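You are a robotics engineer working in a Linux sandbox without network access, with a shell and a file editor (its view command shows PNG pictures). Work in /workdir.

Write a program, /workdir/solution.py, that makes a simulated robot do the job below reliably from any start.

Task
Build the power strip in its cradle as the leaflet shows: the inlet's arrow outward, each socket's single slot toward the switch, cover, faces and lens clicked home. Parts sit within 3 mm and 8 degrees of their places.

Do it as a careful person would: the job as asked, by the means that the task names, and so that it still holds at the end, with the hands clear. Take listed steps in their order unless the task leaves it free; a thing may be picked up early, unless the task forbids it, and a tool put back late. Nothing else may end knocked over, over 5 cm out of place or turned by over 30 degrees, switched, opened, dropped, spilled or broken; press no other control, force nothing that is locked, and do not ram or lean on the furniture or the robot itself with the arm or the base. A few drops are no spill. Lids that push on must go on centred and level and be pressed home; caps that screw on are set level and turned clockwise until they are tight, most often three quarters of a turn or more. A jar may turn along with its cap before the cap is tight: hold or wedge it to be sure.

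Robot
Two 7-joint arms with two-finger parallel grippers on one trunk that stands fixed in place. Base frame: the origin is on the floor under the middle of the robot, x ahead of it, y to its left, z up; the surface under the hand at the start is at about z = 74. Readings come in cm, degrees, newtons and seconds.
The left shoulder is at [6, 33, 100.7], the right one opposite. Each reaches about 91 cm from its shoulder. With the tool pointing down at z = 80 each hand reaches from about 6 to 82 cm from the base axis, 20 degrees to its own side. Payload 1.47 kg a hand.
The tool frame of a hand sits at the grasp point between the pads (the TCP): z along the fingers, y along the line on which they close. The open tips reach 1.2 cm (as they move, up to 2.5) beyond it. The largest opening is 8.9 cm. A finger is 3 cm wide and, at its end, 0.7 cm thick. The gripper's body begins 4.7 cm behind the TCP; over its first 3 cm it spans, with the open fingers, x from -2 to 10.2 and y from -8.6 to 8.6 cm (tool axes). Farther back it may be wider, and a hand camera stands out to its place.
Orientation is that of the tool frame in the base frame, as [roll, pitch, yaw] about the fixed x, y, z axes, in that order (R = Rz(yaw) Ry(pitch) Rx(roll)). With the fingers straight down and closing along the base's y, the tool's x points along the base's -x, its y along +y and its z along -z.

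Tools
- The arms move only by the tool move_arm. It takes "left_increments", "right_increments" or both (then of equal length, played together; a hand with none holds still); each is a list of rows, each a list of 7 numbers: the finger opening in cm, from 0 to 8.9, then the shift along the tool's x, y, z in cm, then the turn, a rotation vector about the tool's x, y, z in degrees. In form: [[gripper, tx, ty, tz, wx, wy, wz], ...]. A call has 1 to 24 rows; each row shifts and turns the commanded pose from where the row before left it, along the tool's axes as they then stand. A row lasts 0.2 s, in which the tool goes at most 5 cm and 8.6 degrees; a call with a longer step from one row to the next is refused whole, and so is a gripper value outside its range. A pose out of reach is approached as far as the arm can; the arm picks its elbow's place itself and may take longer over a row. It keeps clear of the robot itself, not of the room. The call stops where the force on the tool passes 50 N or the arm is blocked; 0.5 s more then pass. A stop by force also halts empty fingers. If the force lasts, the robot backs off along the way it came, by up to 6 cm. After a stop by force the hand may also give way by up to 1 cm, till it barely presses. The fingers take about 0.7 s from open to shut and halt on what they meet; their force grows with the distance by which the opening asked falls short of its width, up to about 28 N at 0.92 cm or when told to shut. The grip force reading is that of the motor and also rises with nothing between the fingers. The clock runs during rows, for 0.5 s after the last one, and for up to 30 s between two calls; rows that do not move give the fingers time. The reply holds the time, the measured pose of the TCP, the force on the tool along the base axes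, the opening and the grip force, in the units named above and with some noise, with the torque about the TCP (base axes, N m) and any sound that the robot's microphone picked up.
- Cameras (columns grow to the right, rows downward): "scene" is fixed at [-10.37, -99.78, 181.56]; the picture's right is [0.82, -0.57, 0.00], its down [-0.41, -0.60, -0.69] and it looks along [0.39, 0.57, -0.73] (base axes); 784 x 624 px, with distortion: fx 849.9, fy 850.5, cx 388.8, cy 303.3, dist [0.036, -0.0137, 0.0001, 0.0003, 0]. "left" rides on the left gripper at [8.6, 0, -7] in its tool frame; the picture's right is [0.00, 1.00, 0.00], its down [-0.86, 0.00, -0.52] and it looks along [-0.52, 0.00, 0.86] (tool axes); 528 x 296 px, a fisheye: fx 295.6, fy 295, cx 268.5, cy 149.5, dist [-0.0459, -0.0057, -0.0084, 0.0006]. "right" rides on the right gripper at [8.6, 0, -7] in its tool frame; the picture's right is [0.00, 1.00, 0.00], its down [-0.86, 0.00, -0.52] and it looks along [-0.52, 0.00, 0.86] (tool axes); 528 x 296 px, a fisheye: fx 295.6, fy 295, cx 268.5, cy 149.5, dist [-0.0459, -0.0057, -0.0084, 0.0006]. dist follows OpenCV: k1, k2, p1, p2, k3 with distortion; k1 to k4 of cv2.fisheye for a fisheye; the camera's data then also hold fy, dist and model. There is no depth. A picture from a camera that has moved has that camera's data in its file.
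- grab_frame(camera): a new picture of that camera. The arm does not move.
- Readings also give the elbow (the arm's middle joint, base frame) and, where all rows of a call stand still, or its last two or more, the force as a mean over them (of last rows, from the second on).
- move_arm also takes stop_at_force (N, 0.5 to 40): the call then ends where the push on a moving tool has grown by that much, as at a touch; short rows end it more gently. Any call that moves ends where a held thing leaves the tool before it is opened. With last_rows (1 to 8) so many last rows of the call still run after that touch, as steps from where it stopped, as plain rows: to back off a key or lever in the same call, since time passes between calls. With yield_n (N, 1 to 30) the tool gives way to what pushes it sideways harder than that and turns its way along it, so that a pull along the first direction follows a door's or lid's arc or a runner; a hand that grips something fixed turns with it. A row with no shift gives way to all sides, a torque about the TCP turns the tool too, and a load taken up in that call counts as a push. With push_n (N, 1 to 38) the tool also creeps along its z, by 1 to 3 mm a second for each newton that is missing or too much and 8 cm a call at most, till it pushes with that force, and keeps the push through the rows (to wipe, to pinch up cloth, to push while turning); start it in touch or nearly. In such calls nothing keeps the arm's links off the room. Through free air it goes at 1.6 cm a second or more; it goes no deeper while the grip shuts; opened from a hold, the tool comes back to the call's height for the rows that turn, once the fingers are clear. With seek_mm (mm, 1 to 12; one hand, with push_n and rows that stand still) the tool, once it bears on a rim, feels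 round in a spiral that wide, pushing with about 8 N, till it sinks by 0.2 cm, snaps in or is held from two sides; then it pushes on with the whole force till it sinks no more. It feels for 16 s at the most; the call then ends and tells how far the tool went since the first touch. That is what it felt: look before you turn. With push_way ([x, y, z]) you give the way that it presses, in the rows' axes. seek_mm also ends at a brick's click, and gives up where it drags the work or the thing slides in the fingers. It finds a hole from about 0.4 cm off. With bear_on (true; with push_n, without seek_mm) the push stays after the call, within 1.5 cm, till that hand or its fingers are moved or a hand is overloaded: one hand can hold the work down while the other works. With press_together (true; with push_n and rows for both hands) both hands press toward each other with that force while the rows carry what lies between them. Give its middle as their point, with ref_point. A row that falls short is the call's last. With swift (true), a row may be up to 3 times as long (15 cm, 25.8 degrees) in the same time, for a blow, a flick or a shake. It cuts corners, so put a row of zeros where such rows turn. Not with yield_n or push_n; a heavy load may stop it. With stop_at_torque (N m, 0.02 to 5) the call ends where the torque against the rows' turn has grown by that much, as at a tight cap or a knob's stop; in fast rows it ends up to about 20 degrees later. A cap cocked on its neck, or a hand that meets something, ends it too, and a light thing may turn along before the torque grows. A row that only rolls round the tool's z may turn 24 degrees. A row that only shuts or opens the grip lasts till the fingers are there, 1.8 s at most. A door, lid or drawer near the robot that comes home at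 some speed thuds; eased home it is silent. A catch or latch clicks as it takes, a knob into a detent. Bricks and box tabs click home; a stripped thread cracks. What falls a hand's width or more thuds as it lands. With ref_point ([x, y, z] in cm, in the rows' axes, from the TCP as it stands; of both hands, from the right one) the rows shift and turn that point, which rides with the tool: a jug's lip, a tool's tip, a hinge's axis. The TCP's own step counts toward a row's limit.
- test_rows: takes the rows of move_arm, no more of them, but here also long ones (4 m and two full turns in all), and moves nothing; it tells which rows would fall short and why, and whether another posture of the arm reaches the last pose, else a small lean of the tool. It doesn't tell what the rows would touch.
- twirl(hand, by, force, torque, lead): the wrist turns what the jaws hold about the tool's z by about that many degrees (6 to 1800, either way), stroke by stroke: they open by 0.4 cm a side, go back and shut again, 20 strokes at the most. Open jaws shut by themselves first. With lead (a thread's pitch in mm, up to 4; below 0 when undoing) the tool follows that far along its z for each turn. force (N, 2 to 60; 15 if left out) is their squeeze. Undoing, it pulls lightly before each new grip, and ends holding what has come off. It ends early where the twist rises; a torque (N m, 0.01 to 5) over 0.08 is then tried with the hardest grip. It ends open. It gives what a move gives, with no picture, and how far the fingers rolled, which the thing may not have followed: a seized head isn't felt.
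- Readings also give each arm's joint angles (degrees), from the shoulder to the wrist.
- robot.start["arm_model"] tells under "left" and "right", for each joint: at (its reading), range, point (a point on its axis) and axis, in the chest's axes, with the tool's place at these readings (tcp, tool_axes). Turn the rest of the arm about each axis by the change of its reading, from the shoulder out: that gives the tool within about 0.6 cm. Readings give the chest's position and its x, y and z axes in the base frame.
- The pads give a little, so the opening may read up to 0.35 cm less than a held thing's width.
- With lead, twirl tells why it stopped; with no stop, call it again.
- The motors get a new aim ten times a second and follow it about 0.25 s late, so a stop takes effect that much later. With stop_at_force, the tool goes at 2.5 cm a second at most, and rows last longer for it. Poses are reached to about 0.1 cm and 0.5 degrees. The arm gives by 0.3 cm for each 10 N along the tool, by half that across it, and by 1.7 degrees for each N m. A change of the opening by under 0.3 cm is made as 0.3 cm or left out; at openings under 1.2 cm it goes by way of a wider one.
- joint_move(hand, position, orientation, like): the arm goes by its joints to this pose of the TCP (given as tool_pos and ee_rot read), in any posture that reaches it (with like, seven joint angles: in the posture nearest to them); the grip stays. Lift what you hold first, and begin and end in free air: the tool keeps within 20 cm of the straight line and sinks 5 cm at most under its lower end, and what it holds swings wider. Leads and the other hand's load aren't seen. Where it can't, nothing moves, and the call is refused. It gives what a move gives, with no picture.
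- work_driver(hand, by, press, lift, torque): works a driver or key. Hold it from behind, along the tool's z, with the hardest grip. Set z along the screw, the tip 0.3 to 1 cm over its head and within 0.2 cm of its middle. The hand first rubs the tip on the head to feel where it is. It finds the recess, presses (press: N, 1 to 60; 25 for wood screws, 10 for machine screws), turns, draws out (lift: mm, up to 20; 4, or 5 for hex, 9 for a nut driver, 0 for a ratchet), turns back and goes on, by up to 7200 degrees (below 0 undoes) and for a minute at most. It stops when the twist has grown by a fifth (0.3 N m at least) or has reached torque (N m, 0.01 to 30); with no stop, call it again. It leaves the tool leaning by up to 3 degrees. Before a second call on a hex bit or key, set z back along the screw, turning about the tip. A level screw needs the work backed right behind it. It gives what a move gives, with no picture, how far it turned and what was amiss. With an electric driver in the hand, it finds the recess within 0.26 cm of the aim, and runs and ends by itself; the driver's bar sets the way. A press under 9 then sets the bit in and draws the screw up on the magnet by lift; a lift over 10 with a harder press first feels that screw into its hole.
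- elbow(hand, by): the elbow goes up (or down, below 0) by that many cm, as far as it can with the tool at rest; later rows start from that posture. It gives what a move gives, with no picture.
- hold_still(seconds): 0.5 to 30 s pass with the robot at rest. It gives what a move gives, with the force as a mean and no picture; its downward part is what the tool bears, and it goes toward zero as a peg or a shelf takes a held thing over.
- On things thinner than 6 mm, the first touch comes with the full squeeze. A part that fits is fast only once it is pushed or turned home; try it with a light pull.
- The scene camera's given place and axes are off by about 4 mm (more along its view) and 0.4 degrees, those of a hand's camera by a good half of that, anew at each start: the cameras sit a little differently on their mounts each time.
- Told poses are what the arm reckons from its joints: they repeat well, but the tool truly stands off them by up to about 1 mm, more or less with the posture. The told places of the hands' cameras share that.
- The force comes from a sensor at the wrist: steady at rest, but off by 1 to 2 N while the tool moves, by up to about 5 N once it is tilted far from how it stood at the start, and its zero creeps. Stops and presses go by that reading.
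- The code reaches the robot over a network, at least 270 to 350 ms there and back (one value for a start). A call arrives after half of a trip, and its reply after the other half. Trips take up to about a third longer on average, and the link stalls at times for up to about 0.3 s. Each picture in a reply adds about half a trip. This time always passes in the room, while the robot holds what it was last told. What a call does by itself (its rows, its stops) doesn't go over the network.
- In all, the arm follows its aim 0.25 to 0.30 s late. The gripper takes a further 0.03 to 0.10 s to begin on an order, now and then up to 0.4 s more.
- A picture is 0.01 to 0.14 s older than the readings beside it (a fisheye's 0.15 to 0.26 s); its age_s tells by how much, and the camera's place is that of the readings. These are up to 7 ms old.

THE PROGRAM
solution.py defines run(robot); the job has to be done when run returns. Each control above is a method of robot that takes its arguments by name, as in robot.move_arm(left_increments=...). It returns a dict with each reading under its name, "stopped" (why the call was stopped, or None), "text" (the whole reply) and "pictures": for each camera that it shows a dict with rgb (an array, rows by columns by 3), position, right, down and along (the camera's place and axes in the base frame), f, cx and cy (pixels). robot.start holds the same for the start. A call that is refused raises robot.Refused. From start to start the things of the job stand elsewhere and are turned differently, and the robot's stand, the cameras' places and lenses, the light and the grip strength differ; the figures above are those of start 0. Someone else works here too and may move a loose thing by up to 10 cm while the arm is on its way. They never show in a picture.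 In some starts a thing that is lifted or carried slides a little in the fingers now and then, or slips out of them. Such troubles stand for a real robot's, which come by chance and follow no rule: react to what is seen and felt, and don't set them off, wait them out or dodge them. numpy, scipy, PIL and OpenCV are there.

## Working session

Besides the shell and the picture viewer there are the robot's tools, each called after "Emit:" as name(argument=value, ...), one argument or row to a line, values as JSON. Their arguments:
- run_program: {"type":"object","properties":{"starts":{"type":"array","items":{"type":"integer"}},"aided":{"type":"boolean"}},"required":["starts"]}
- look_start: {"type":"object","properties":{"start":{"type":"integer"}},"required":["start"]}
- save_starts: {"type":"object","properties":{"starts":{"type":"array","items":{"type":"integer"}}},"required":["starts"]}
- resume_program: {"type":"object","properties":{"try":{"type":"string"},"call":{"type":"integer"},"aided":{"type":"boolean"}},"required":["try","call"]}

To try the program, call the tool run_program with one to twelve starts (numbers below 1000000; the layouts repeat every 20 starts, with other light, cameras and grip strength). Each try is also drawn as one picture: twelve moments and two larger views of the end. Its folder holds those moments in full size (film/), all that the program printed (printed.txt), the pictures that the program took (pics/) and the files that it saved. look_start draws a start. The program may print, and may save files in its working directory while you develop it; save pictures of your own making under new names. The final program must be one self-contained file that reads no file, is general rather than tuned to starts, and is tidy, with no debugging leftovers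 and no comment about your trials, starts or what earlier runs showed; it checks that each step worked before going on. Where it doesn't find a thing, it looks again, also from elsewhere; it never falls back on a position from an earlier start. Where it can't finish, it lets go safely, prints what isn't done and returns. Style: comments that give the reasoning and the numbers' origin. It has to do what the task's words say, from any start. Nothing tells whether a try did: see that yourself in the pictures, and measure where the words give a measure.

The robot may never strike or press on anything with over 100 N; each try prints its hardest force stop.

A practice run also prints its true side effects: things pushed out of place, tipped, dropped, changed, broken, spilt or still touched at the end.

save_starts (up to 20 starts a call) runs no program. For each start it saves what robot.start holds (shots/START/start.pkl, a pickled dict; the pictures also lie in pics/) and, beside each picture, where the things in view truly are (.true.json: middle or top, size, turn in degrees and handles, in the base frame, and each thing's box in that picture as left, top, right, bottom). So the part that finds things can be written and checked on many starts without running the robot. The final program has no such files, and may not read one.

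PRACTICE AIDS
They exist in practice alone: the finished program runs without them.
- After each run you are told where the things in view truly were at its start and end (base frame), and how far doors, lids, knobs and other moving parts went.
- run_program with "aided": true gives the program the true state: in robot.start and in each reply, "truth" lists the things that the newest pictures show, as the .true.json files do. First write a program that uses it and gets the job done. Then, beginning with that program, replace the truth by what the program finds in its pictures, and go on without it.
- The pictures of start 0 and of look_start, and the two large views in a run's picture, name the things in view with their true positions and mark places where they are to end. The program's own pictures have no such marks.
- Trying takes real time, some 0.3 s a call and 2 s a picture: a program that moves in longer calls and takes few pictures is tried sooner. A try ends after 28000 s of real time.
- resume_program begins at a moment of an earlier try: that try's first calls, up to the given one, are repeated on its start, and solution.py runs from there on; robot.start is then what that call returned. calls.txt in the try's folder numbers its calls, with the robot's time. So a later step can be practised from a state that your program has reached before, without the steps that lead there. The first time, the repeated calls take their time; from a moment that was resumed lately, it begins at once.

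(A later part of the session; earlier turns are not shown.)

```bash
cd /workdir && cat src/i_job.py
```

```text
# --------------------------------------------------------------------------------------------------
# The job
# --------------------------------------------------------------------------------------------------

# The leaflet's steps: what goes where, in the shell's frame.
STEPS = ([(SHELL, shift())]
         + [(RAIL, shift(RAIL_X, s * RAIL_Y, FLOOR)) for s in SIDES]
         + [(INLET, shift(INLET_X, 0, FLOOR)), (SWITCH, shift(SWITCH_X, 0, FLOOR)), (RESISTOR, shift(LAMP_X, 0, 1.15))]
         + [(BLOCK, shift(x, 0, FLOOR)) for x in SOCKETS[::-1]]
         + [(SHUTTER, shift(x, 0, FLOOR + 1.7)) for x in SOCKETS[::-1]]
         + [(COVER, shift(0, 0, RIM))]
         + [(FACE, shift(x, 0, RIM + LID - 0.7)) for x in SOCKETS]
         + [(LENS, shift(LAMP_X, 0, RIM + LID - 0.66))])
CLICKS = (COVER, FACE, LENS)
DROP_IN = (SHELL, RESISTOR)  # these have play in their seats; all others are push fits
FIRM = 33.0  # newtons; leaves room under the 50 N stop for the jolt when a part slides in
HARD = 40.0  # for a catch that has not yet taken: the tightest need about 35
TRIES = 8  # for each step
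# Where to try a part that misses its seat (tool's x and y). The pads centre it, so a miss is mostly along them.
NUDGES = 0.1 * np.array([(0, 0), (-1, 0), (1, 0), (0, 0), (0, 1), (0, -1), (-2, 0), (2, 0),
                         (-1, 1), (-1, -1), (1, 1), (1, -1)])
SOFTNESS = 0.07  # cm that the arm stays behind its aim for each newton


class Job(Planner):
    def __init__(self, robot):
        super().__init__(robot)
        self.refused = robot.Refused
        self.todo = list(STEPS)
        self.strip = None  # the shell's frame: where it is to go, then where it is
        self.trims = {}  # for each hand and kind of part, the nudge with which the last one went in

    def look_closely(self, plan):
        """From over the thing. Gives it as now seen, or None if it no longer lies like that."""
        arm, old = plan.arm, plan.thing
        kind = old.kind
        self.last_seen[kind.part] = old.middle
        arm.opening = plan.opening
        view = self.look_from(arm, self.raised(arm, old.pose @ plan.grasp, CLEAR + 5 * kind.long))
        self.bench.note(view, old)
        thing = min(self.bench.loose(kind.part), key=lambda t: norm(t.middle - old.middle), default=None)
        if thing is None or thing.kind is not kind or thing.might_be or norm(thing.middle - old.middle) > 2.5:
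            return None
        view = view.behind(t for t in self.bench.things if t is not thing)
        if kind.stray and len(edge_support(view, thing)) < 20:  # hidden from here, but it has been seen from all round
            return thing
        thing.pose = fit_thing(thing, view, 0.4).pose
        dbg_view("close", view, [thing])  #D
        dbg("close", kind.name, thing.middle, heading(thing.pose), edge_support(view, thing).mean())  #D
        if not shows(view, thing):
            self.bench.things.remove(thing)
            return None
        period = 360 / kind.turns  # of the ways round that look alike, the one it was planned with
        thing.pose = thing.pose @ turn(z=period * round(wrap(heading(old.pose) - heading(thing.pose)) / period))
        return thing if abs(wrap(heading(old.pose) - heading(thing.pose))) < 12 else None

    def grasp(self, plan):
        """Shut the fingers on the thing between them."""
        arm, thing = plan.arm, plan.thing
        least = min(plan.width, thing.kind.part.size.min()) if plan.action == "set down" else plan.width
        arm.grip(least - 1.2)
        self.bench.things.remove(thing)
        width = arm.width
        # The opening reads true to 0.05 cm; any more, and a wall of the shell may be pinched as well.
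        if not max(least - 0.45, 0.15) < width < plan.width + (0.25 if thing.kind.stray else 0.12):
            arm.grip(max(plan.opening, width + RELEASE))
            raise Trouble(f"the fingers shut to {width:.1f} cm on the {thing.kind.name}")
        # The pads square the part up and centre it; along them it stays where it stood.
        x = untwist(inv(arm.pose) @ thing.pose @ plan.grasp)
        arm.load = thing, twist([x[0], 0, x[2], 0, x[4], 0]) @ inv(plan.grasp)
        arm.held_width, arm.snapped = min(width, least), False
        dbg("held", arm.width, x)  #D

    def pick(self, plan):
        arm, thing = plan.arm, plan.thing
        T = thing.pose @ plan.grasp
        if norm((arm.aim - T)[:2, 3]) > 1.0 or norm(untwist(inv(arm.aim) @ T)[3:]) > 4:
            self.travel(arm, T)
        if arm.sink(T, TOUCH) > 0.3:
            raise Trouble(f"the fingers met something beside the {thing.kind.name}")
        view = arm.look().behind(t for t in self.bench.things if t is not thing)
        givers = [(hand_shape(round(giver.width, 1)), giver.pose) for giver in self.arms if giver.load]
        view.screens += givers
        if len(edge_support(view, thing)) > 20:  # from so low down a neighbour may hide it
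            seen = fit_thing(thing, view, 0.5 if givers else 0.2)
            dbg_view("bottom", view, [seen])  #D
            dbg("bottom", seen.middle - thing.middle, heading(seen.pose) - heading(thing.pose), edge_support(view, seen).mean())  #D
            if shows(view, seen) and norm(seen.middle - thing.middle) < 0.8:
                thing.pose = seen.pose
            elif not thing.kind.stray:  # whose tilt is only roughly known, so that the fingers have to tell
                raise Trouble(f"the {thing.kind.name} is not between the fingers")
        T = thing.pose @ plan.grasp
        if norm((arm.pose - T)[:3, 3]) > 0.2:
            arm.go(between(arm.aim, shift(z=0.3) @ T) + [T])
        if thing.kind.long and thing.kind.size[2] < 1.6:  # a fallen rail: the fingertips have to be on the table
            arm.sink(T, 3.0, beyond=0.4, step=0.1)
        self.grasp(plan)
        # A rail that fell into the shell may be wedged there, and would lift it. Sliding it to and fro on its
        # way out of the 0.8 cm deep clips turns the friction sideways, where the cradle takes it.
        if thing.kind is RAIL and any(gap(SHELL.shape, t.pose, RAIL.shape, thing.pose) < 0.2
                                      for t in self.bench.all_of(SHELL)):
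            along = thing.pose[:2, 0]
            arm.go([shift(*0.35 * np.sin(i * np.pi / 2) * along, i / 30) @ arm.aim for i in range(1, 25)])

    def shove(self, plan, thing):
        """Feel for the table beyond the thing's end, and push just above it."""
        arm = plan.arm
        arm.grip(0.0)
        self.bench.forget([thing])  # it turns as it goes, so it will be looked for anew
        if arm.sink(thing.pose @ plan.grasp, TOUCH, beyond=0.5, step=0.3) > 0.25:
            raise Trouble(f"the fingers met something beside the {thing.kind.name}")
        start = shift(z=0.12) @ arm.aim
        arm.go([start] + between(start, shift(*(plan.goal - plan.thing.pose)[:2, 3]) @ start, 0.4),
               stop_at_force=2 * TOUCH)
        arm.rise(4.0)

    def strip_offset(self, view):
        """How far the strip shows from where it is reckoned to be: the arm's own error, and the shell's play."""
        fixed = self.bench.fixed()
        marks = [t for t in fixed if t.kind is not CRADLE]
        if sum(len(edge_support(view.behind(u for u in fixed if u is not t), t)) for t in marks) < 40:
            marks = fixed
        centre, back = shift(*view.tool[:3, 3]), inv(view.pose)

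        def offset(x):
            return centre @ twist([x[0], x[1], 0, 0, 0, x[2]]) @ inv(centre)

        terms = [(view.behind(u for u in fixed if u is not t), t.kind.shape, lambda x, t=t: back @ offset(x) @ t.pose)
                 for t in marks]
        x, fit = fit_edges(terms, [0.1, 0.1, 0.2])
        dbg("strip", x, fit)  #D
        dbg_terms("strip", view, terms, x)  #D
        return offset(x)

    def sight_load(self, arm, view):
        """Bring up to date where the part is in the fingers.

        Sizes that are off by a hair make a small part seem nearer or farther, so only what it has moved
        across the line of sight counts.
        """
        thing, held = arm.load
        if thing.kind is RAIL:
            held = held @ shift(brass(view, Thing(RAIL, view.tool @ held)).slide)
        middle, back = shift(*apply(held, thing.kind.middle) * (0, 0, 1)), inv(view.pose) @ view.tool
        sight = (middle - inv(back))[:3, 3] * (1, 0, 1)
        sight /= norm(sight)

        def moved(x):
            return middle @ twist(x[:6] + x[6] * np.r_[sight, 0, 0, 0]) @ inv(middle) @ held

        small = thing.kind.small
        terms = [(view, thing.kind.shape, lambda x: back @ moved(x))]
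        still, fit = fit_edges(terms, [0.06, 0.05, 0.02, 0.2, 0.3, 0.2, 0.15 if small else 0.02], search=False)
        slid, better = fit_edges(terms, [0.3, 0.05, 0.3, 0.2, 3.0, 0.2, 0.02])
        across = np.cross(sight, slid[:3])[1]
        dbg("load", still, fit, slid, better, "across", across)  #D
        dbg_terms("load", view, terms, slid if better > fit + 0.07 else still)  #D
        if max(fit, better) < 0.3:
            raise Trouble(f"the {thing.kind.name} does not sit right in the fingers")
        stayed = better < fit + 0.07 or (small and abs(across) < 0.08 and abs(slid[4]) < 3)
        arm.load = thing, moved((still if stayed else slid) * (1, 1, 1, 1, 1, 1, 0))

    def sight(self, arm, goal):
        """The tool's pose that brings the part to its goal in the strip.

        One picture shows both the part in the fingers and the strip under it, so most errors cancel.
        """
        view = arm.look()
        self.sight_load(arm, view)
        thing, held = arm.load
        return self.strip_offset(view.behind([Thing(thing.kind, view.tool @ held)])) @ goal @ inv(held)

    def let_go(self, arm):
        arm.load = None
        arm.grip(arm.width + RELEASE)
        arm.rise(4.0)

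    def press(self, arm, T, force=FIRM):
        """Push down toward T till the force is reached. Gives how far above T the tool is then."""
        return arm.sink(T, force, beyond=0.5 + force * SOFTNESS, step=0.16)

    def seat(self, arm, T):
        """Set the part down at T, and push it home if it needs that. Gives how far it is still up, 0 if it is in."""
        kind = arm.load[0].kind
        touched = high = arm.sink(T, TOUCH, beyond=0.8, step=0.3)
        dbg("touch", kind.name, (arm.pose - T)[:3, 3], untwist(arm.pose @ inv(T))[3:], arm.force)  #D
        if kind not in DROP_IN and touched < 1.2:
            T = shift(*(arm.pose - T)[:2, 3]) @ T  # the seat's bevel has led the hand to the middle
            if touched > 0.5:  # on the rim: a harder push would end in a blow when it slides in
                high = self.press(arm, T, FIRM * 0.6)
            if high < 0.5 and not arm.snapped:
                high = self.press(arm, T, FIRM / 2 if kind is RAIL else FIRM)
            dbg("pressed", kind.name, (arm.pose - T)[:3, 3], untwist(arm.pose @ inv(T))[3:], arm.force)  #D
        return high * (not arm.snapped and high > (0.5 if touched - high > 0.2 or kind is RESISTOR else 0.25))

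    def placement(self, view, thing):
        """The thing in the strip as the picture shows it, and how far its worst corner is from its place."""
        there = Thing(thing.kind, self.strip_offset(view.behind([thing])) @ thing.pose)
        view = view.behind(t for t in self.bench.fixed() if t is not thing)
        seen = fit_thing(there, view, 0.06, 0.25)
        if not shows(view, seen):
            seen = fit_thing(there, view, 0.4, 0.4)
        dbg("after", thing.kind.name, untwist(inv(there.pose) @ seen.pose), seen.apart(there), edge_support(view, seen).mean())  #D
        dbg_view("after", view, [seen])  #D
        return (seen, seen.apart(there)) if shows(view, seen) else (None, np.inf)

    def inspect(self, arm, thing):
        arm.grip(OPEN)
        return self.placement(arm.look(), thing)

    def press_top(self, arm, thing):
        """Push the part down with the shut fingertips, which stand over it. Gives whether it is home.

        A part that rests on its catches is only 0.15 cm up, so for those the snap is what counts.
        """
        arm.grip(0.0)
        top = thing.pose[2, 3] + thing.kind.shape.high[2]
        T = shift(z=top - lowest(hand_shape(0.0), arm.aim)) @ arm.aim
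        high = arm.sink(T, TOUCH, beyond=0.5, step=0.3)
        for force in (HARD, HARD) if thing.kind in CLICKS else (FIRM,):
            if -0.4 < high < 0.8 and not arm.snapped:
                high = self.press(arm, T, force)
        dbg("press_top", high, arm.snapped)  #D
        arm.rise(3.0)
        return arm.snapped and abs(high) < 0.4 if thing.kind in CLICKS else abs(high) < 0.25

    def bring_home(self, arm, goal):
        """Carry the part to its goal and push it in; where it misses the seat, try a little to the side."""
        kind = arm.load[0].kind
        hover = shift(z=2.0 + (kind is COVER))
        T = goal @ inv(arm.load[1])
        self.travel(arm, T)
        if arm.sink(hover @ T, TOUCH) > 0.4:
            raise Trouble(f"the {kind.name} met something over its place")
        for nudge in self.trims.get((arm.hand, kind.name), 0.0) + NUDGES:
            T = self.sight(arm, goal) @ shift(*nudge)
            if not self.seat(arm, T):
                dbg("seated", kind.name, arm.hand, untwist(shift(*nudge) @ inv(T) @ arm.pose), nudge, wrap(heading(T) - heading(self.strip)))  #D
                self.trims[arm.hand, kind.name] = np.clip(nudge, -0.1, 0.1)
                return
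            arm.go(between(arm.aim, hover @ T, 1.0))
        raise Trouble(f"the {kind.name} does not go into its place")

    def insert(self, plan):
        arm, thing = plan.arm, Thing(plan.thing.kind, plan.goal)
        try:
            self.bring_home(arm, plan.goal)
        except Slip as slip:
            # Right over its seat it may have dropped in; a small part that falls far bounces off.
            off = slip.where - plan.goal[:3, 3]
            if norm(off[:2]) > 1.0 or thing.kind.small and off[2] > 3.0:
                raise
            print(f"Looking in its seat: {slip}")
            dbg("TROUBLE", slip, "over its seat")  #D
            arm.opening = plan.width + RELEASE
            arm.rise(max(0.0, 4.0 - off[2]))
            return self.confirm(arm, thing, pushed=False)
        self.let_go(arm)
        return self.confirm(arm, thing)

    def confirm(self, arm, thing, pushed=True):
        """Check the part that has just left the fingers in its place, and press it if in doubt."""
        kind = thing.kind
        seen, off = self.inspect(arm, thing)
        good = off < 0.35 and (arm.snapped if kind in CLICKS else pushed or kind is SHELL)
        # A push on the switch's top would work its rocker, and one on a part that fell askew would jam it.
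        if not good and kind not in DROP_IN + (SWITCH,) and (off < 0.45 or pushed and (kind is not RAIL or off < 1)):
            # A rail may be down under the fingers and still ride on a stop with its end.
            good = self.press_top(arm, thing) and (kind is not RAIL or self.inspect(arm, thing)[1] < 0.35)
        if not good:  # one picture does not tell how it lies there, so it will be searched for
            self.last_seen[kind] = thing.middle
            raise Trouble(f"the {kind.name} is not home")
        if kind is SHELL:
            thing.pose = self.strip = thing.pose @ twist(untwist(inv(thing.pose) @ seen.pose) * (1, 1, 0, 0, 0, 1))
        thing.loose = False
        self.bench.things.append(thing)

    def set_down(self, arm, goal):
        """Lower what the hand holds till it touches the table, and let go."""
        kind = arm.load[0].kind
        T = goal @ inv(arm.load[1])
        self.travel(arm, T)
        high = arm.sink(T, TOUCH, beyond=1.5)
        dbg("set down", kind.name, high, arm.force)  #D
        dbg_view("setdown", arm.look(), [])  #D
        self.let_go(arm)
        self.last_seen[kind.part] = goal[:3, 3]

    def put_aside(self, arm):
        """Set what the hand holds on the nearest free place, with the hand turned as it is."""
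        thing, held = arm.load
        for spot, angle in itertools.product(self.free_spots(arm.pose[:2, 3], thing.kind)[:150], (0, 45, -45, 90, -90)):
            goal = turn(z=angle) @ arm.pose @ held
            goal = shift(*spot - (*apply(goal, thing.kind.middle)[:2], lowest(thing.kind.shape, goal))) @ goal
            if (self.bench.clear_for(thing.kind, goal)
                    and self.hand_room(arm, goal @ inv(held), arm.width + RELEASE) > 1.0):
                return self.set_down(arm, goal)
        raise Trouble(f"there is no room to put the {thing.kind.name} down")

    def hand_over(self, plan, insertions):
        """Roll the long part over in the air and pass it to the other hand. Gives that hand's plan."""
        giver = plan.arm
        rolled = plan.goal @ plan.grasp
        level = rolled @ turn(x=90 * giver.side)
        onward = self.taker(plan, plan.thing.kind, insertions)
        self.travel(giver, level)
        try:
            giver.go(between(giver.aim, rolled))
            onward.thing.pose = giver.pose @ giver.load[1] @ inv(plan.goal) @ onward.thing.pose
            self.working, onward.arm.opening = onward.arm, onward.opening
            self.travel(onward.arm, shift(z=CLEAR) @ onward.thing.pose @ onward.grasp)
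            self.bench.things.append(onward.thing)
            self.pick(onward)
            giver.load = None
            giver.grip(giver.width + 1.5)
        finally:
            self.bench.forget([onward.thing])
            if onward.arm.load:  # draw the open fingers off the part, till there is room to roll back
                away = shift(*-15 * rolled[:3, 2])
                giver.go(between(giver.aim, away @ rolled) + between(away @ rolled, away @ level))
                self.working = giver
                self.park()
                self.working = onward.arm
            else:
                if self.working is onward.arm:
                    self.park()
                self.working = giver
                giver.go(between(giver.aim, level))
        return onward

    def muster(self, part):
        """Make sure where all parts of the kind are."""
        self.resolve_doubts()
        while len(self.bench.all_of(part)) < part.count:
            self.search(part, self.last_seen.get(part, self.strip[:3, 3]))

    def fit_part(self, part, place):
        """Bring one part of the kind to its place, in as many moves as the way it lies calls for."""
        insertions = self.insertions(part, self.strip @ place)
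        for _ in range(8):
            self.muster(part)
            plan = self.plan(part, insertions)
            dbg("PLAN", plan.thing.kind.name, plan.action, plan.arm.hand, plan.thing.middle, "yaw", heading(plan.thing.pose @ plan.grasp), "lean", lean_of(plan.grasp), plan.width, plan.opening, plan.goal[:3, 3])  #D
            thing = self.look_closely(plan)
            if thing and plan.action == "shove":
                self.shove(plan, thing)
                continue
            plan = thing and self.pick_plan(thing, Ending(*plan[:6]))
            if not plan:
                continue
            self.pick(plan)
            if plan.action == "hand over":
                plan = self.hand_over(plan, insertions)
            if plan.action == "insert":
                return self.insert(plan)
            if plan.goal is None:
                self.put_aside(plan.arm)
                continue
            self.set_down(plan.arm, plan.goal)
            if plan.action == "set down" and not thing.kind.stray:
                self.bench.things.append(Thing(thing.kind, plan.goal, np.inf))  # to be found anew
        raise Trouble(f"the {part.name} could not be fitted")

    def review(self):
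        """Look whether the parts have stayed in their places. The step of one that has not is due again."""
        views, due = [], []

        def looks(thing):
            """The last picture, if it was of a neighbour, and then new ones from all sides."""
            yield from [view for spot, view in views[-1:] if norm(spot - thing.middle) < 6]
            for yaw in (180, 0, 90, 270):
                view = self.look_at(thing.middle, 17, [yaw], (10, 25))
                if view:
                    views.append((thing.middle, view))
                    yield view

        inner = [t for t in self.bench.fixed() if t.kind not in (CRADLE, SHELL)]
        for thing in sorted(inner, key=lambda t: t.middle @ self.strip[:3, 0]):
            if all(self.placement(view, thing)[1] > 0.6 for view in looks(thing)):  # one picture may err by 0.5 cm
                print(f"The {thing.kind.name} is no longer in its place.")
                due.append(thing)
        self.bench.forget(due)
        self.last_seen.update({thing.kind: thing.middle for thing in due})
        self.todo[:0] = [(kind, place) for kind, place in STEPS
                         if any(t.kind is kind and norm((t.pose - self.strip @ place)[:3, 3]) < 1 for t in due)]

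    def next_step(self):
        """From wherever an earlier attempt has left off. The cover will hide all the rest, so that is checked first."""
        if self.working and self.working.load:
            self.put_aside(self.working)
        if self.todo[0][0] is COVER:
            self.muster(COVER)
            if not self.perched(self.bench.loose(COVER)[0]):
                self.review()
        self.fit_part(*self.todo[0])
        del self.todo[0]

    def attempt(self, action):
        """Try again after a setback, up to TRIES times in all."""
        for left in range(TRIES)[::-1]:
            try:
                return action()
            except (Trouble, self.refused, ValueError) as trouble:  # the last: a fit that had nothing to work on
                dbg("TROUBLE", trouble, traceback.format_exc() if isinstance(trouble, ValueError) else "")  #D
                if self.working: dbg_view("trouble", self.working.look(), [])  #D
                if not left:
                    raise Trouble(trouble) from None
                print(f"Trying again: {trouble}")
                if isinstance(trouble, Slip):
                    self.last_seen[trouble.part] = trouble.where
        return None

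    def build(self):
        if self.strip is None:  #D
            self.strip = self.attempt(self.take_stock).pose @ shift(z=PLATE)  #D
        #F self.strip = self.attempt(self.take_stock).pose @ shift(z=PLATE)
        for _ in range(len(STEPS) + TRIES):  # a few may have to be done again
            if self.todo:
                dbg_state(self)  #D
                if self.done >= DEV_STEPS: return  #D
                self.bench.upset, self.tried = None, []
                self.attempt(self.next_step)

    def withdraw(self):
        if self.working and self.working.load:
            self.put_aside(self.working)
        self.park()


def run(robot):
    job = Job(robot)
    for action in (job.build, lambda: job.attempt(job.withdraw)):
        try:
            action()
        except Exception as trouble:  # whatever it was, the hands still let go and get clear
            dbg(traceback.format_exc())  #D
            print(f"Stopped: {trouble}")
    left = collections.Counter(kind.name for kind, _ in job.todo)
    print("Not done: " + ", ".join(f"{name} ({n})" for name, n in left.items()) if left else "The strip is built.")
```

```bash
cd /workdir && cat src/f_bench.py src/h_plan.py
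```

```text
# --------------------------------------------------------------------------------------------------
# What is known of the table
# --------------------------------------------------------------------------------------------------

class Bench:
    CELL = 0.5
    SPOTS = np.dstack(np.meshgrid(np.arange(0, 125, CELL), np.arange(-100, 100, CELL), indexing="ij"))

    def __init__(self, level):
        self.level = level
        self.things = []
        self.bare = np.zeros(self.SPOTS.shape[:2], bool)  # where the table top has been seen
        self.stands = []  # tall things that are not of the kit, as shapes in the base frame
        self.upset = None  # the kind of part that may lie toppled, since one has fallen or gone missing

    def all_of(self, kind):
        return [t for t in self.things if t.kind.part is kind]

    def loose(self, kind):
        return [t for t in self.all_of(kind) if t.loose]

    def fixed(self):
        """The cradle and what has been built into it."""
        return [t for t in self.things if not t.loose]

    def forget(self, things):
        things = list(things)
        self.things = [t for t in self.things if t not in things]

    def note_table(self, view):
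        top = TopView(view, self.level)
        uv = top.cast(np.insert(self.SPOTS, 2, self.level, axis=2)).astype(np.float32)
        self.bare |= cv2.remap(top.labels, uv, None, cv2.INTER_NEAREST) == TABLE

    def outline(self):
        """The corners of the table top, as cells of the map."""
        seen = cv2.morphologyEx(self.bare.astype(np.uint8), cv2.MORPH_OPEN, np.ones((5, 5)))
        if not seen.any():
            raise Trouble("the table was not seen")
        return cv2.convexHull(cv2.findNonZero(seen))[:, 0]

    def over_table(self, thing):
        """A small part may lie half on the table's rim; a long thing found there is the rim itself."""
        row, column = (thing.middle[:2] - self.SPOTS[0, 0]) / self.CELL
        inward = cv2.pointPolygonTest(self.outline(), (column, row), True) * self.CELL
        return inward > (1.0 if thing.kind.long else -1.2)

    def top_view(self, view):
        columns, rows = self.outline().T
        return TopView(view, self.level, self.SPOTS[rows, columns])

    def note_all(self, views):
        """Start from a set of pictures. The table's outline comes first, since it tells what lies on it."""
        for view in views:
            self.note_table(view)
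        for view in views:
            self.note(view)
        self.mark_stands()

    def note(self, view, afresh=None):
        """Bring the list of things up to date with a picture; afresh is one to be found anew in it."""
        self.note_table(view)
        top = self.top_view(view)
        doubted = []
        for thing in sorted(self.things, key=lambda t: t.loose):
            distance, long = norm(thing.middle - top.eye), thing.kind.long
            if thing.loose and top.covers(thing):
                match = top.match(thing)
                if match.in_view > (0.3 if long else 0.9) and match.table > 0.45:
                    self.things.remove(thing)
                    dbg("gone", thing.kind.name, thing.middle, match[:-1])  #D
                    continue
                if not long and match.in_view > 0.99 and distance < (9 if thing is afresh else 0.75) * thing.seen_from:
                    self.things.remove(thing)
                    doubted.append(thing)
                    continue
            top.take(thing)
        self.look_on_rest(top)
        # Long things take long to look for, so that is done only while one is missing.
        kinds = [k for k in (CRADLE, SHELL, COVER, RAIL) if len(self.all_of(k)) < k.count]
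        kinds += [RACK] * (RAIL in kinds and not self.all_of(REST))
        for thing in top.find(kinds + list(SMALL_KINDS) + (self.upset.toppled if self.upset else [])):
            self.add(thing, top)
        for old in doubted:
            new = min(self.things, key=lambda t: norm(t.middle - old.middle), default=None)
            if new is None or norm(new.middle - old.middle) > 2:
                self.things.append(old)
            elif new.kind is old.kind and norm(new.middle - old.middle) < 0.6:
                new.might_be = old.might_be
        dbg_view("note", view, self.things)  #D

    def look_on_rest(self, top):
        """For rails in the rest's two slots, where they begin, and where one that slips may drop back."""
        for rest, T in itertools.product(self.all_of(REST), ON_REST):
            rail = Thing(RAIL, rest.pose @ T, norm(rest.middle - top.eye))
            if len(self.all_of(RAIL)) < RAIL.count and top.covers(rail):
                rail = fit_thing(rail, top.view)
                match = top.match(rail)
                if (match.in_view > 0.7 and match.table < 0.2 and shows(top.view, rail)
                        and all(norm(rail.middle - t.middle) > 3 for t in self.all_of(RAIL))):
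                    self.things.append(rail)
                    top.take(rail)

    def add(self, thing, top):
        """Enter a find. Pieces of a long thing, or its shadow, may pass for a small part that cuts into it."""
        clash = [t for t in self.things if gap(t.kind.shape, t.pose, thing.kind.shape, thing.pose) < -0.15]
        if thing.kind.long:
            self.forget(t for t in clash if t.kind.small and t.loose)
        elif any(t.kind.long for t in clash):
            return
        if thing.kind is RACK:
            self.things.append(Thing(REST, thing.pose, thing.seen_from))
            self.look_on_rest(top)
        elif self.over_table(thing) and all(norm(thing.middle - t.middle) > 1.2 for t in self.things):
            if self.upset not in (None, CRADLE, RESISTOR) and self.upset.resembles(thing.kind):
                thing.might_be = self.upset
            self.things.append(thing)

    def identify(self, thing, views):
        """Put in a small thing's place what pictures from all round show it to be, if anything."""
        self.things.remove(thing)
        top = self.top_view(views[0])
        for other in self.things:
            top.take(other)
        kinds = [k for k in [*SMALL_KINDS, *thing.might_be.toppled] if k.resembles(thing.might_be)]
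        guesses = [Thing(k, top.best_match(k, top.cast(thing.middle)).thing.pose) for k in kinds]
        guesses += [Thing(k, thing.pose) for k in dict.fromkeys(kinds + [thing.kind])]  # a sheen may spoil the colours
        best = sharpened(guesses, [view.behind(self.things) for view in views])
        for v in views: dbg_view("identify", v, [best])  #D
        if shows(views[0].behind(self.things), best):
            self.things.append(best)

    def mark_stands(self):
        """Any large piece of the table that nothing of the kit accounts for is taken for the leaflet's stand.

        It gets the stand's 35 cm of height, and leans away from the robot by 14 degrees (the stand's is 17).
        """
        unknown = np.zeros(self.bare.shape, np.uint8)
        cv2.fillConvexPoly(unknown, self.outline(), 1)
        unknown[self.bare | grown(self.footprints(), 2)] = 0
        count, number = cv2.connectedComponents(cv2.morphologyEx(unknown, cv2.MORPH_OPEN, np.ones((15, 15))))
        self.stands = []
        for n in range(1, count):
            foot = self.SPOTS[number == n]
            hull = ConvexHull(foot)
            lengths = norm(np.diff(foot[hull.simplices], axis=1)[:, 0], axis=1)
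            front = hull.equations[np.argmax(-lengths * hull.equations[:, 0])]
            foot = foot[hull.vertices]
            depth = -(foot @ front[:2] + front[2])
            crest = foot - np.maximum(35 * np.tan(np.radians(14)) - depth, 0)[:, None] * front[:2]
            solid = np.vstack([np.insert(foot, 2, self.level, axis=1), np.insert(crest, 2, self.level + 35, axis=1)])
            self.stands.append(Shape([solid], step=1.0))
            dbg("stand", foot.tolist(), front)  #D

    def cells(self, points):
        return ((points[..., :2] - self.SPOTS[0, 0]) / self.CELL).round().astype(np.int32)

    def at(self, chart, points):
        """The values of a map under the points; those beyond it get its border's."""
        return chart[tuple(np.clip(self.cells(points), 0, np.array(chart.shape) - 1).T)]

    def footprints(self):
        covered = np.zeros(self.bare.shape, np.uint8)
        for thing in self.things:
            foot = self.cells(apply(thing.pose, np.vstack(thing.kind.shape.solids)))
            cv2.fillConvexPoly(covered, cv2.convexHull(foot[:, ::-1].copy()), 1)
        return covered > 0

    def table(self):
        """The map of bare table, without the specks in it."""
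        return cv2.morphologyEx(self.bare.astype(np.uint8), cv2.MORPH_CLOSE, np.ones((3, 3)))

    def spaces(self):
        """The map of how far the nearest thing is, or the table's edge."""
        return cv2.distanceTransform(self.table() * ~self.footprints(), cv2.DIST_L2, 3) * self.CELL

    def clear_for(self, kind, pose, but=None):
        """Whether such a thing would lie wholly on bare table there, 2 cm from all else."""
        return self.at(self.table(), apply(pose, kind.shape.points)).all() and self.room(kind.shape, pose, [but]) >= 2.0

    def room_to_stands(self, shape, pose):
        return min([2.0] + [gap(stand, np.eye(4), shape, pose) for stand in self.stands])

    def room(self, shape, pose, skip=()):
        """How far a shape at that pose is from the nearest thing, up to 2 cm."""
        points = apply(pose, shape.points)
        low = points[points[:, 2] < self.level + 8]  # nothing of the kit stands higher
        near = [t for t in self.things if t not in skip
                and norm(low - t.middle, axis=1).min(initial=99) < 0.75 * t.kind.length + 2]
        return min([self.room_to_stands(shape, pose)] + [gap(t.kind.shape, t.pose, shape, pose) for t in near])


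# --------------------------------------------------------------------------------------------------
# Choosing a hand and a grasp
# --------------------------------------------------------------------------------------------------

# A way to end a move: with this grasp (the tool's pose in the part's frame) the part can be brought to goal.
Ending = collections.namedtuple("Ending", "cost arm grasp width goal action")
Plan = collections.namedtuple("Plan", Ending._fields + ("thing", "opening"))
RELEASE = 0.7  # how much the fingers open to let go
STEEP = 63.0  # the most that the hand can lean with its tips on the table and its body clear of it
MIDDLE = np.array([45.0, 0.0])  # between the shoulders, where both hands reach well


def grasp_pose(kind, grip, flip, lean):
    """The tool's pose in the part's frame, with the part in the middle of the piece of pad that reaches it."""
    angle, width, height, along = grip
    side, tilt = (1 if lean >= 0 else -1), np.radians(max(abs(lean), 0.01))
    half = min(kind.shape.high[2] - height, 2.5) / 2
    middle = (min(half / np.tan(tilt), 3 / np.cos(tilt) - half * np.tan(tilt)) - half * np.tan(tilt)) / 2
    return (shift(along) @ turn(z=angle + flip) @ shift(side * middle, 0, height) @ turn(y=180 + lean)
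            @ shift(1.5 * side, 0, -tip_reach(width)))


def lowest(shape, pose):
    return apply(pose, np.vstack(shape.solids))[:, 2].min()


class Planner(Hands):
    def __init__(self, robot):
        super().__init__(robot)
        self.tried = []  # the plans begun in the present step

    def shunned(self, alike):
        """The cost of trying yet again what has been tried twice."""
        return 2.0 * max(0, sum(map(alike, self.tried)) - 1)

    def shunned_grasp(self, arm, grasp):
        return self.shunned(lambda old: old.arm is arm and np.allclose(old.grasp, grasp))

    def shunned_place(self, thing):
        return self.shunned(lambda old: norm(old.thing.middle - thing.middle) < 2)

    def perched(self, thing):
        """Whether it lies or leans on another thing; the lowest of those is the cradle's plate."""
        return thing.kind.stray or thing.pose[2, 3] > self.bench.level + 0.6

    def hand_room(self, arm, T, opening, thing=None):
        """The room round the hand at T and on its way down to there; below zero if it cannot be there."""
        shape, reaches = hand_shape(round(opening, 1)), arm.kinematics.reaches
        if lowest(shape, T) < self.bench.level - 0.1 or not (reaches(T) and reaches(shift(z=CLEAR) @ T)):
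            return -1.0
        return self.bench.room(shape, T, [thing])

    def free_spots(self, near, kind):
        """Places on bare table, 4 cm apart, the nearest first."""
        spots = Bench.SPOTS[::8, ::8][self.bench.spaces()[::8, ::8] > 3.5 + kind.long]
        return np.insert(spots[np.argsort(norm(spots - near[:2], axis=1))], 2, self.bench.level, axis=1)

    def insertions(self, kind, target):
        """The endings that put the part in its place."""
        found, leans = [], (0, 8, -8, 16, -16)
        for lean, arm, (n, grip), flip in itertools.product(leans, self.arms, enumerate(kind.grips), (0, 180)):
            grasp = grasp_pose(kind, grip, flip, lean)
            goals = [target @ turn(z=360 * i / kind.turns) for i in range(kind.turns)]
            goals = [g for g in goals if self.hand_room(arm, g @ grasp, grip[1] + RELEASE) > 0.03]
            if goals:
                # The more the camera faces away from the shoulder, the freer the wrist.
                goal = max(goals, key=lambda g: abs(wrap(heading(g @ grasp) - arm.kinematics.azimuth(g))))
                cost = 0.2 * abs(lean) + 0.3 * n * (kind is not LENS) + 0.5 * (arm is not self.working)
                found.append(Ending(cost + self.shunned_grasp(arm, grasp), arm, grasp, grip[1], goal, "insert"))
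        return found

    def tippings(self, kind):
        """The endings that turn a toppled part by a quarter toward its feet.

        It is taken with the hand leaning back, and set down with the hand leaning steeply forward. The
        pad's lower corner is put 0.25 cm short of the side that comes down, so that it stays off the
        table. A pad leaning back far would miss a small part, which therefore falls the last 14 degrees.
        """
        found = []
        for arm, (angle, width, height, _) in itertools.product(self.arms, kind.grips):
            length = kind.size[angle // 90 % 2]
            lean = -25 if length > 2.5 else -13
            corner = shift(length / 2 - 0.25, 0, min(height, 0.4) + 3 * np.sin(np.radians(-lean)))
            grasp = turn(z=angle) @ corner @ turn(y=180 + lean) @ shift(1.5, 0, -tip_reach(width))
            for spot, around in itertools.product(self.free_spots(MIDDLE, kind)[:80], (90, 270, 120, 240)):
                goal = tool_pose((0, 0, 0), arm.kinematics.azimuth(shift(*spot)) + around, STEEP) @ inv(grasp)
                goal = shift(*spot - (*apply(goal, kind.middle)[:2], lowest(kind.shape, goal))) @ goal
                if self.hand_room(arm, goal @ grasp, width + RELEASE) > 1.0 and self.bench.clear_for(kind, goal):
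                    found.append(Ending(0.0, arm, grasp, width, goal, "tip"))
                    break
        return found

    def taker(self, giver, kind, insertions):
        """How the other hand can take the part out of the giver's fingers from above, or None.

        An upright rail goes straight to its place; anything else is set down, to be looked at anew.
        """
        rolled = Thing(kind.part, giver.goal @ kind.lie).as_tilted()
        arm, kind = next(arm for arm in self.arms if arm is not giver.arm), rolled.kind
        endings = sorted((e for e in insertions if e.arm is arm), key=lambda e: e.cost) if kind is RAIL else [
            Ending(0.0, arm, grasp_pose(kind, grip, flip, 0), grip[1], None, "set down")
            for grip in kind.grips + kind.spare_grips for flip in (0, 180)]
        for ending, i in itertools.product(endings, range(kind.turns)):
            thing, opening = Thing(kind, rolled.pose @ turn(z=180 * i)), ending.width + 1.8
            T = thing.pose @ ending.grasp
            if (self.hand_room(arm, T, opening) > 1.0
                    and gap(hand_shape(opening), T, hand_shape(giver.width), giver.goal @ giver.grasp) > 1.0):
                return Plan(*ending, thing, opening)
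        return None

    def handovers(self, kind, insertions):
        """The endings for a long toppled part: no hand can both get it off the table and stand it up.

        One hand takes it 7.5 cm from its middle and rolls over by a quarter turn, with the wrist out to
        its own side, high enough for the hand's 8.6 cm of half width to clear the strip.
        """
        found, (_, width, height, _) = [], kind.grips[0]
        for arm in self.arms:
            grasp = grasp_pose(kind, (0, width, height, 7.5 * arm.side), 90 + 90 * arm.side, 0)
            for spot in self.free_spots(MIDDLE, kind)[:40]:
                level = tool_pose(spot + (7.5, 0, 16), 180)
                rolled = [level @ turn(x=-arm.side * a) for a in (0, 40, 80, 90)]
                ending = Ending(0.0, arm, grasp, width, rolled[-1] @ inv(grasp), "hand over")
                if (all(self.hand_room(arm, T, OPEN) > 1.5 for T in rolled[:-1])
                        and self.bench.room(kind.shape, ending.goal) > 1.5 and self.taker(ending, kind, insertions)):
                    found.append(ending)
                    break
        return found

    def pick_plan(self, thing, ending):
        """The ending with the way to take the thing up for it, or None."""
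        T = thing.pose @ ending.grasp
        for spare, cost in ((1.8, 0.0), (0.9, 1.0)):
            opening = min(ending.width + spare + 3 * abs(T[2, 1]), OPEN)  # a rolled hand comes down askew
            room = self.hand_room(ending.arm, T, opening, thing)
            if room > 0.1 and self.perched(thing):  # as the fingers shut they reach deeper, and must catch nothing else
                room = min(room, self.hand_room(ending.arm, T, ending.width, thing))
            if room > 0.1:
                return Plan(ending.cost + cost + 4 * max(0.0, 0.6 - room), *ending[1:], thing, opening)
        return None

    def direct_plan(self, thing, endings, limit=np.inf):
        """The cheapest way to carry the thing straight to one of the endings, or None."""
        best = None
        for ending in sorted(endings, key=lambda e: e.cost):
            plan = ending.cost < limit and self.pick_plan(thing, ending)
            if plan and plan.cost < limit:
                best, limit = plan, plan.cost
        return best

    def any_picks(self, thing):
        """The six easiest ways to take the thing up at all.

        In a tight place a small one may be taken askew (it then turns between the pads), by one edge of
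        the pads, or by its top.
        """
        kind, picks, small = thing.kind, [], thing.kind.small
        # How far the tips go below its top, and what that costs. The top may be a mere corner, or the shell's catches.
        depths = {2.0: 0, 1.3: 0.6, 0.8: 2.5, 0.5: 4} if kind.stray else {2.0: 0, 1.2 if kind is SHELL else 0.75: 1}
        ways = [(0.1 * abs(lean) + 0.15 * abs(skew) + 2 * abs(aside) + depths[depth], lean, skew, aside, depth)
                for lean in (0, 10, -10, 20, -20, 30, -30, 40, 50) for skew in (0, 20, -20, 40, -40)[:1 + 4 * small]
                for aside in (0, 1, -1)[:1 + 2 * (small and abs(lean) < 20)] for depth in depths]
        for cost, lean, skew, aside, depth in sorted(ways):
            for arm, grip, flip in itertools.product(self.arms, kind.grips + kind.spare_grips, (0, 180)):
                angle, width, height, along = grip
                height = min(max(0.25, kind.size[2] - depth), height if depth == 2.0 else np.inf)
                grasp = grasp_pose(kind, (angle + skew, width, height, along), flip, lean)
                grasp = shift(*apply(turn(z=angle + skew), (aside, 0, 0))) @ grasp
                width = width * np.cos(np.radians(skew)) + kind.size[angle // 90 % 2] * abs(np.sin(np.radians(skew)))
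                edgewise = kind.stray and angle and np.abs(kind.lie[0, :3]).max() < 0.9  # the pads would meet edges
                total = cost + 3 * edgewise + self.shunned_grasp(arm, grasp)
                picks += filter(None, [self.pick_plan(thing, Ending(total, arm, grasp, width, None, "set down"))])
            if sum(p.cost < cost + 3.5 for p in picks) > 3:
                break
        return sorted(picks, key=lambda p: p.cost)[:6]

    def relay_plan(self, thing, endings=None):
        """A way to set the thing down on a free place (from which it can go on to the endings), or None."""
        kind, picks = thing.kind, self.any_picks(thing)
        for spot in self.free_spots(MIDDLE, kind)[:(120 if endings is None else 40) * bool(picks and endings != [])]:
            for pick, angle in itertools.product(picks, (0, 45, -45, 90, -90, 180)):
                swept = pick.arm.kinematics.azimuth(shift(*spot)) - pick.arm.kinematics.azimuth(thing.pose)
                goal = shift(*spot) @ turn(z=heading(thing.pose) + angle + swept * kind.small)
                if (self.bench.clear_for(kind, goal, thing)
                        and self.hand_room(pick.arm, goal @ pick.grasp, pick.width + RELEASE, thing) > 0.8):
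                    was, thing.pose = thing.pose, goal
                    onward = endings is None or self.direct_plan(thing, endings, min(e.cost for e in endings) + 1.3)
                    thing.pose = was
                    if onward:
                        return pick._replace(goal=goal)
        return None

    def shove_plan(self, thing):
        """A way to push one end of a long part clear of what it lies along, with the shut fingers; or None."""
        kind, plans = thing.kind, []
        for side, end, arm, flip in itertools.product(SIDES * kind.long, SIDES, self.arms, (0, 180)):
            grasp = tool_pose((end * (kind.length / 2 + 2.0), 0.1 * side, tip_reach(0)), flip)
            goal = thing.pose @ shift(-6.5 * end, 2.0 * side)  # at more of a slant the fingers slide off its end
            aside, ahead = (self.bench.room(kind.shape, T, [thing]) for T in (goal @ shift(6.5 * end), goal))
            if aside > 0.8 and all(self.hand_room(arm, T @ grasp, 0.0, thing) > 0.1 for T in (thing.pose, goal)):
                plans.append(Plan(self.shunned_grasp(arm, grasp) - ahead, arm, grasp, 0.0, goal, "shove", thing, OPEN))
        return min(plans, key=lambda p: p.cost, default=None)

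    def neighbours(self, thing):
        """The loose parts that leave a finger no room beside the thing, the nearest first."""
        gaps = {t: gap(t.kind.shape, t.pose, thing.kind.shape, thing.pose) for t in self.bench.things
                if t.loose and t.kind.grips and t is not thing}
        return sorted((t for t in gaps if gaps[t] < 2.0), key=gaps.get)

    def plan(self, part, insertions):
        """The next move toward getting one part of this kind into its place. Toppled ones come first."""
        things = self.bench.loose(part)
        kind = next((t.kind for t in things if t.kind is not part), part)
        things = [t for t in things if t.kind is kind]
        if kind is part:
            endings = insertions
        elif kind.stray or self.perched(things[0]) and self.shunned_place(things[0]):
            endings = None  # first onto the bare table, in any way
        else:
            endings = self.handovers(kind, insertions) if part.long else self.tippings(kind)
        direct = filter(None, (self.direct_plan(t, endings or []) for t in things))
        relays = filter(None, itertools.chain((self.relay_plan(t, endings) for t in things),
                                              (self.relay_plan(n) for t in things for n in self.neighbours(t)),
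                                              map(self.shove_plan, things)))
        plan = min(direct, key=lambda p: p.cost + self.shunned_place(p.thing), default=None) or next(relays, None)
        if plan is None:  # perhaps it was seen wrongly: it will be looked for anew
            self.bench.forget(things)
            self.last_seen[part] = things[0].middle
            raise Trouble(f"no hand can get at the {kind.name}")
        self.tried.append(plan)
        return plan
```

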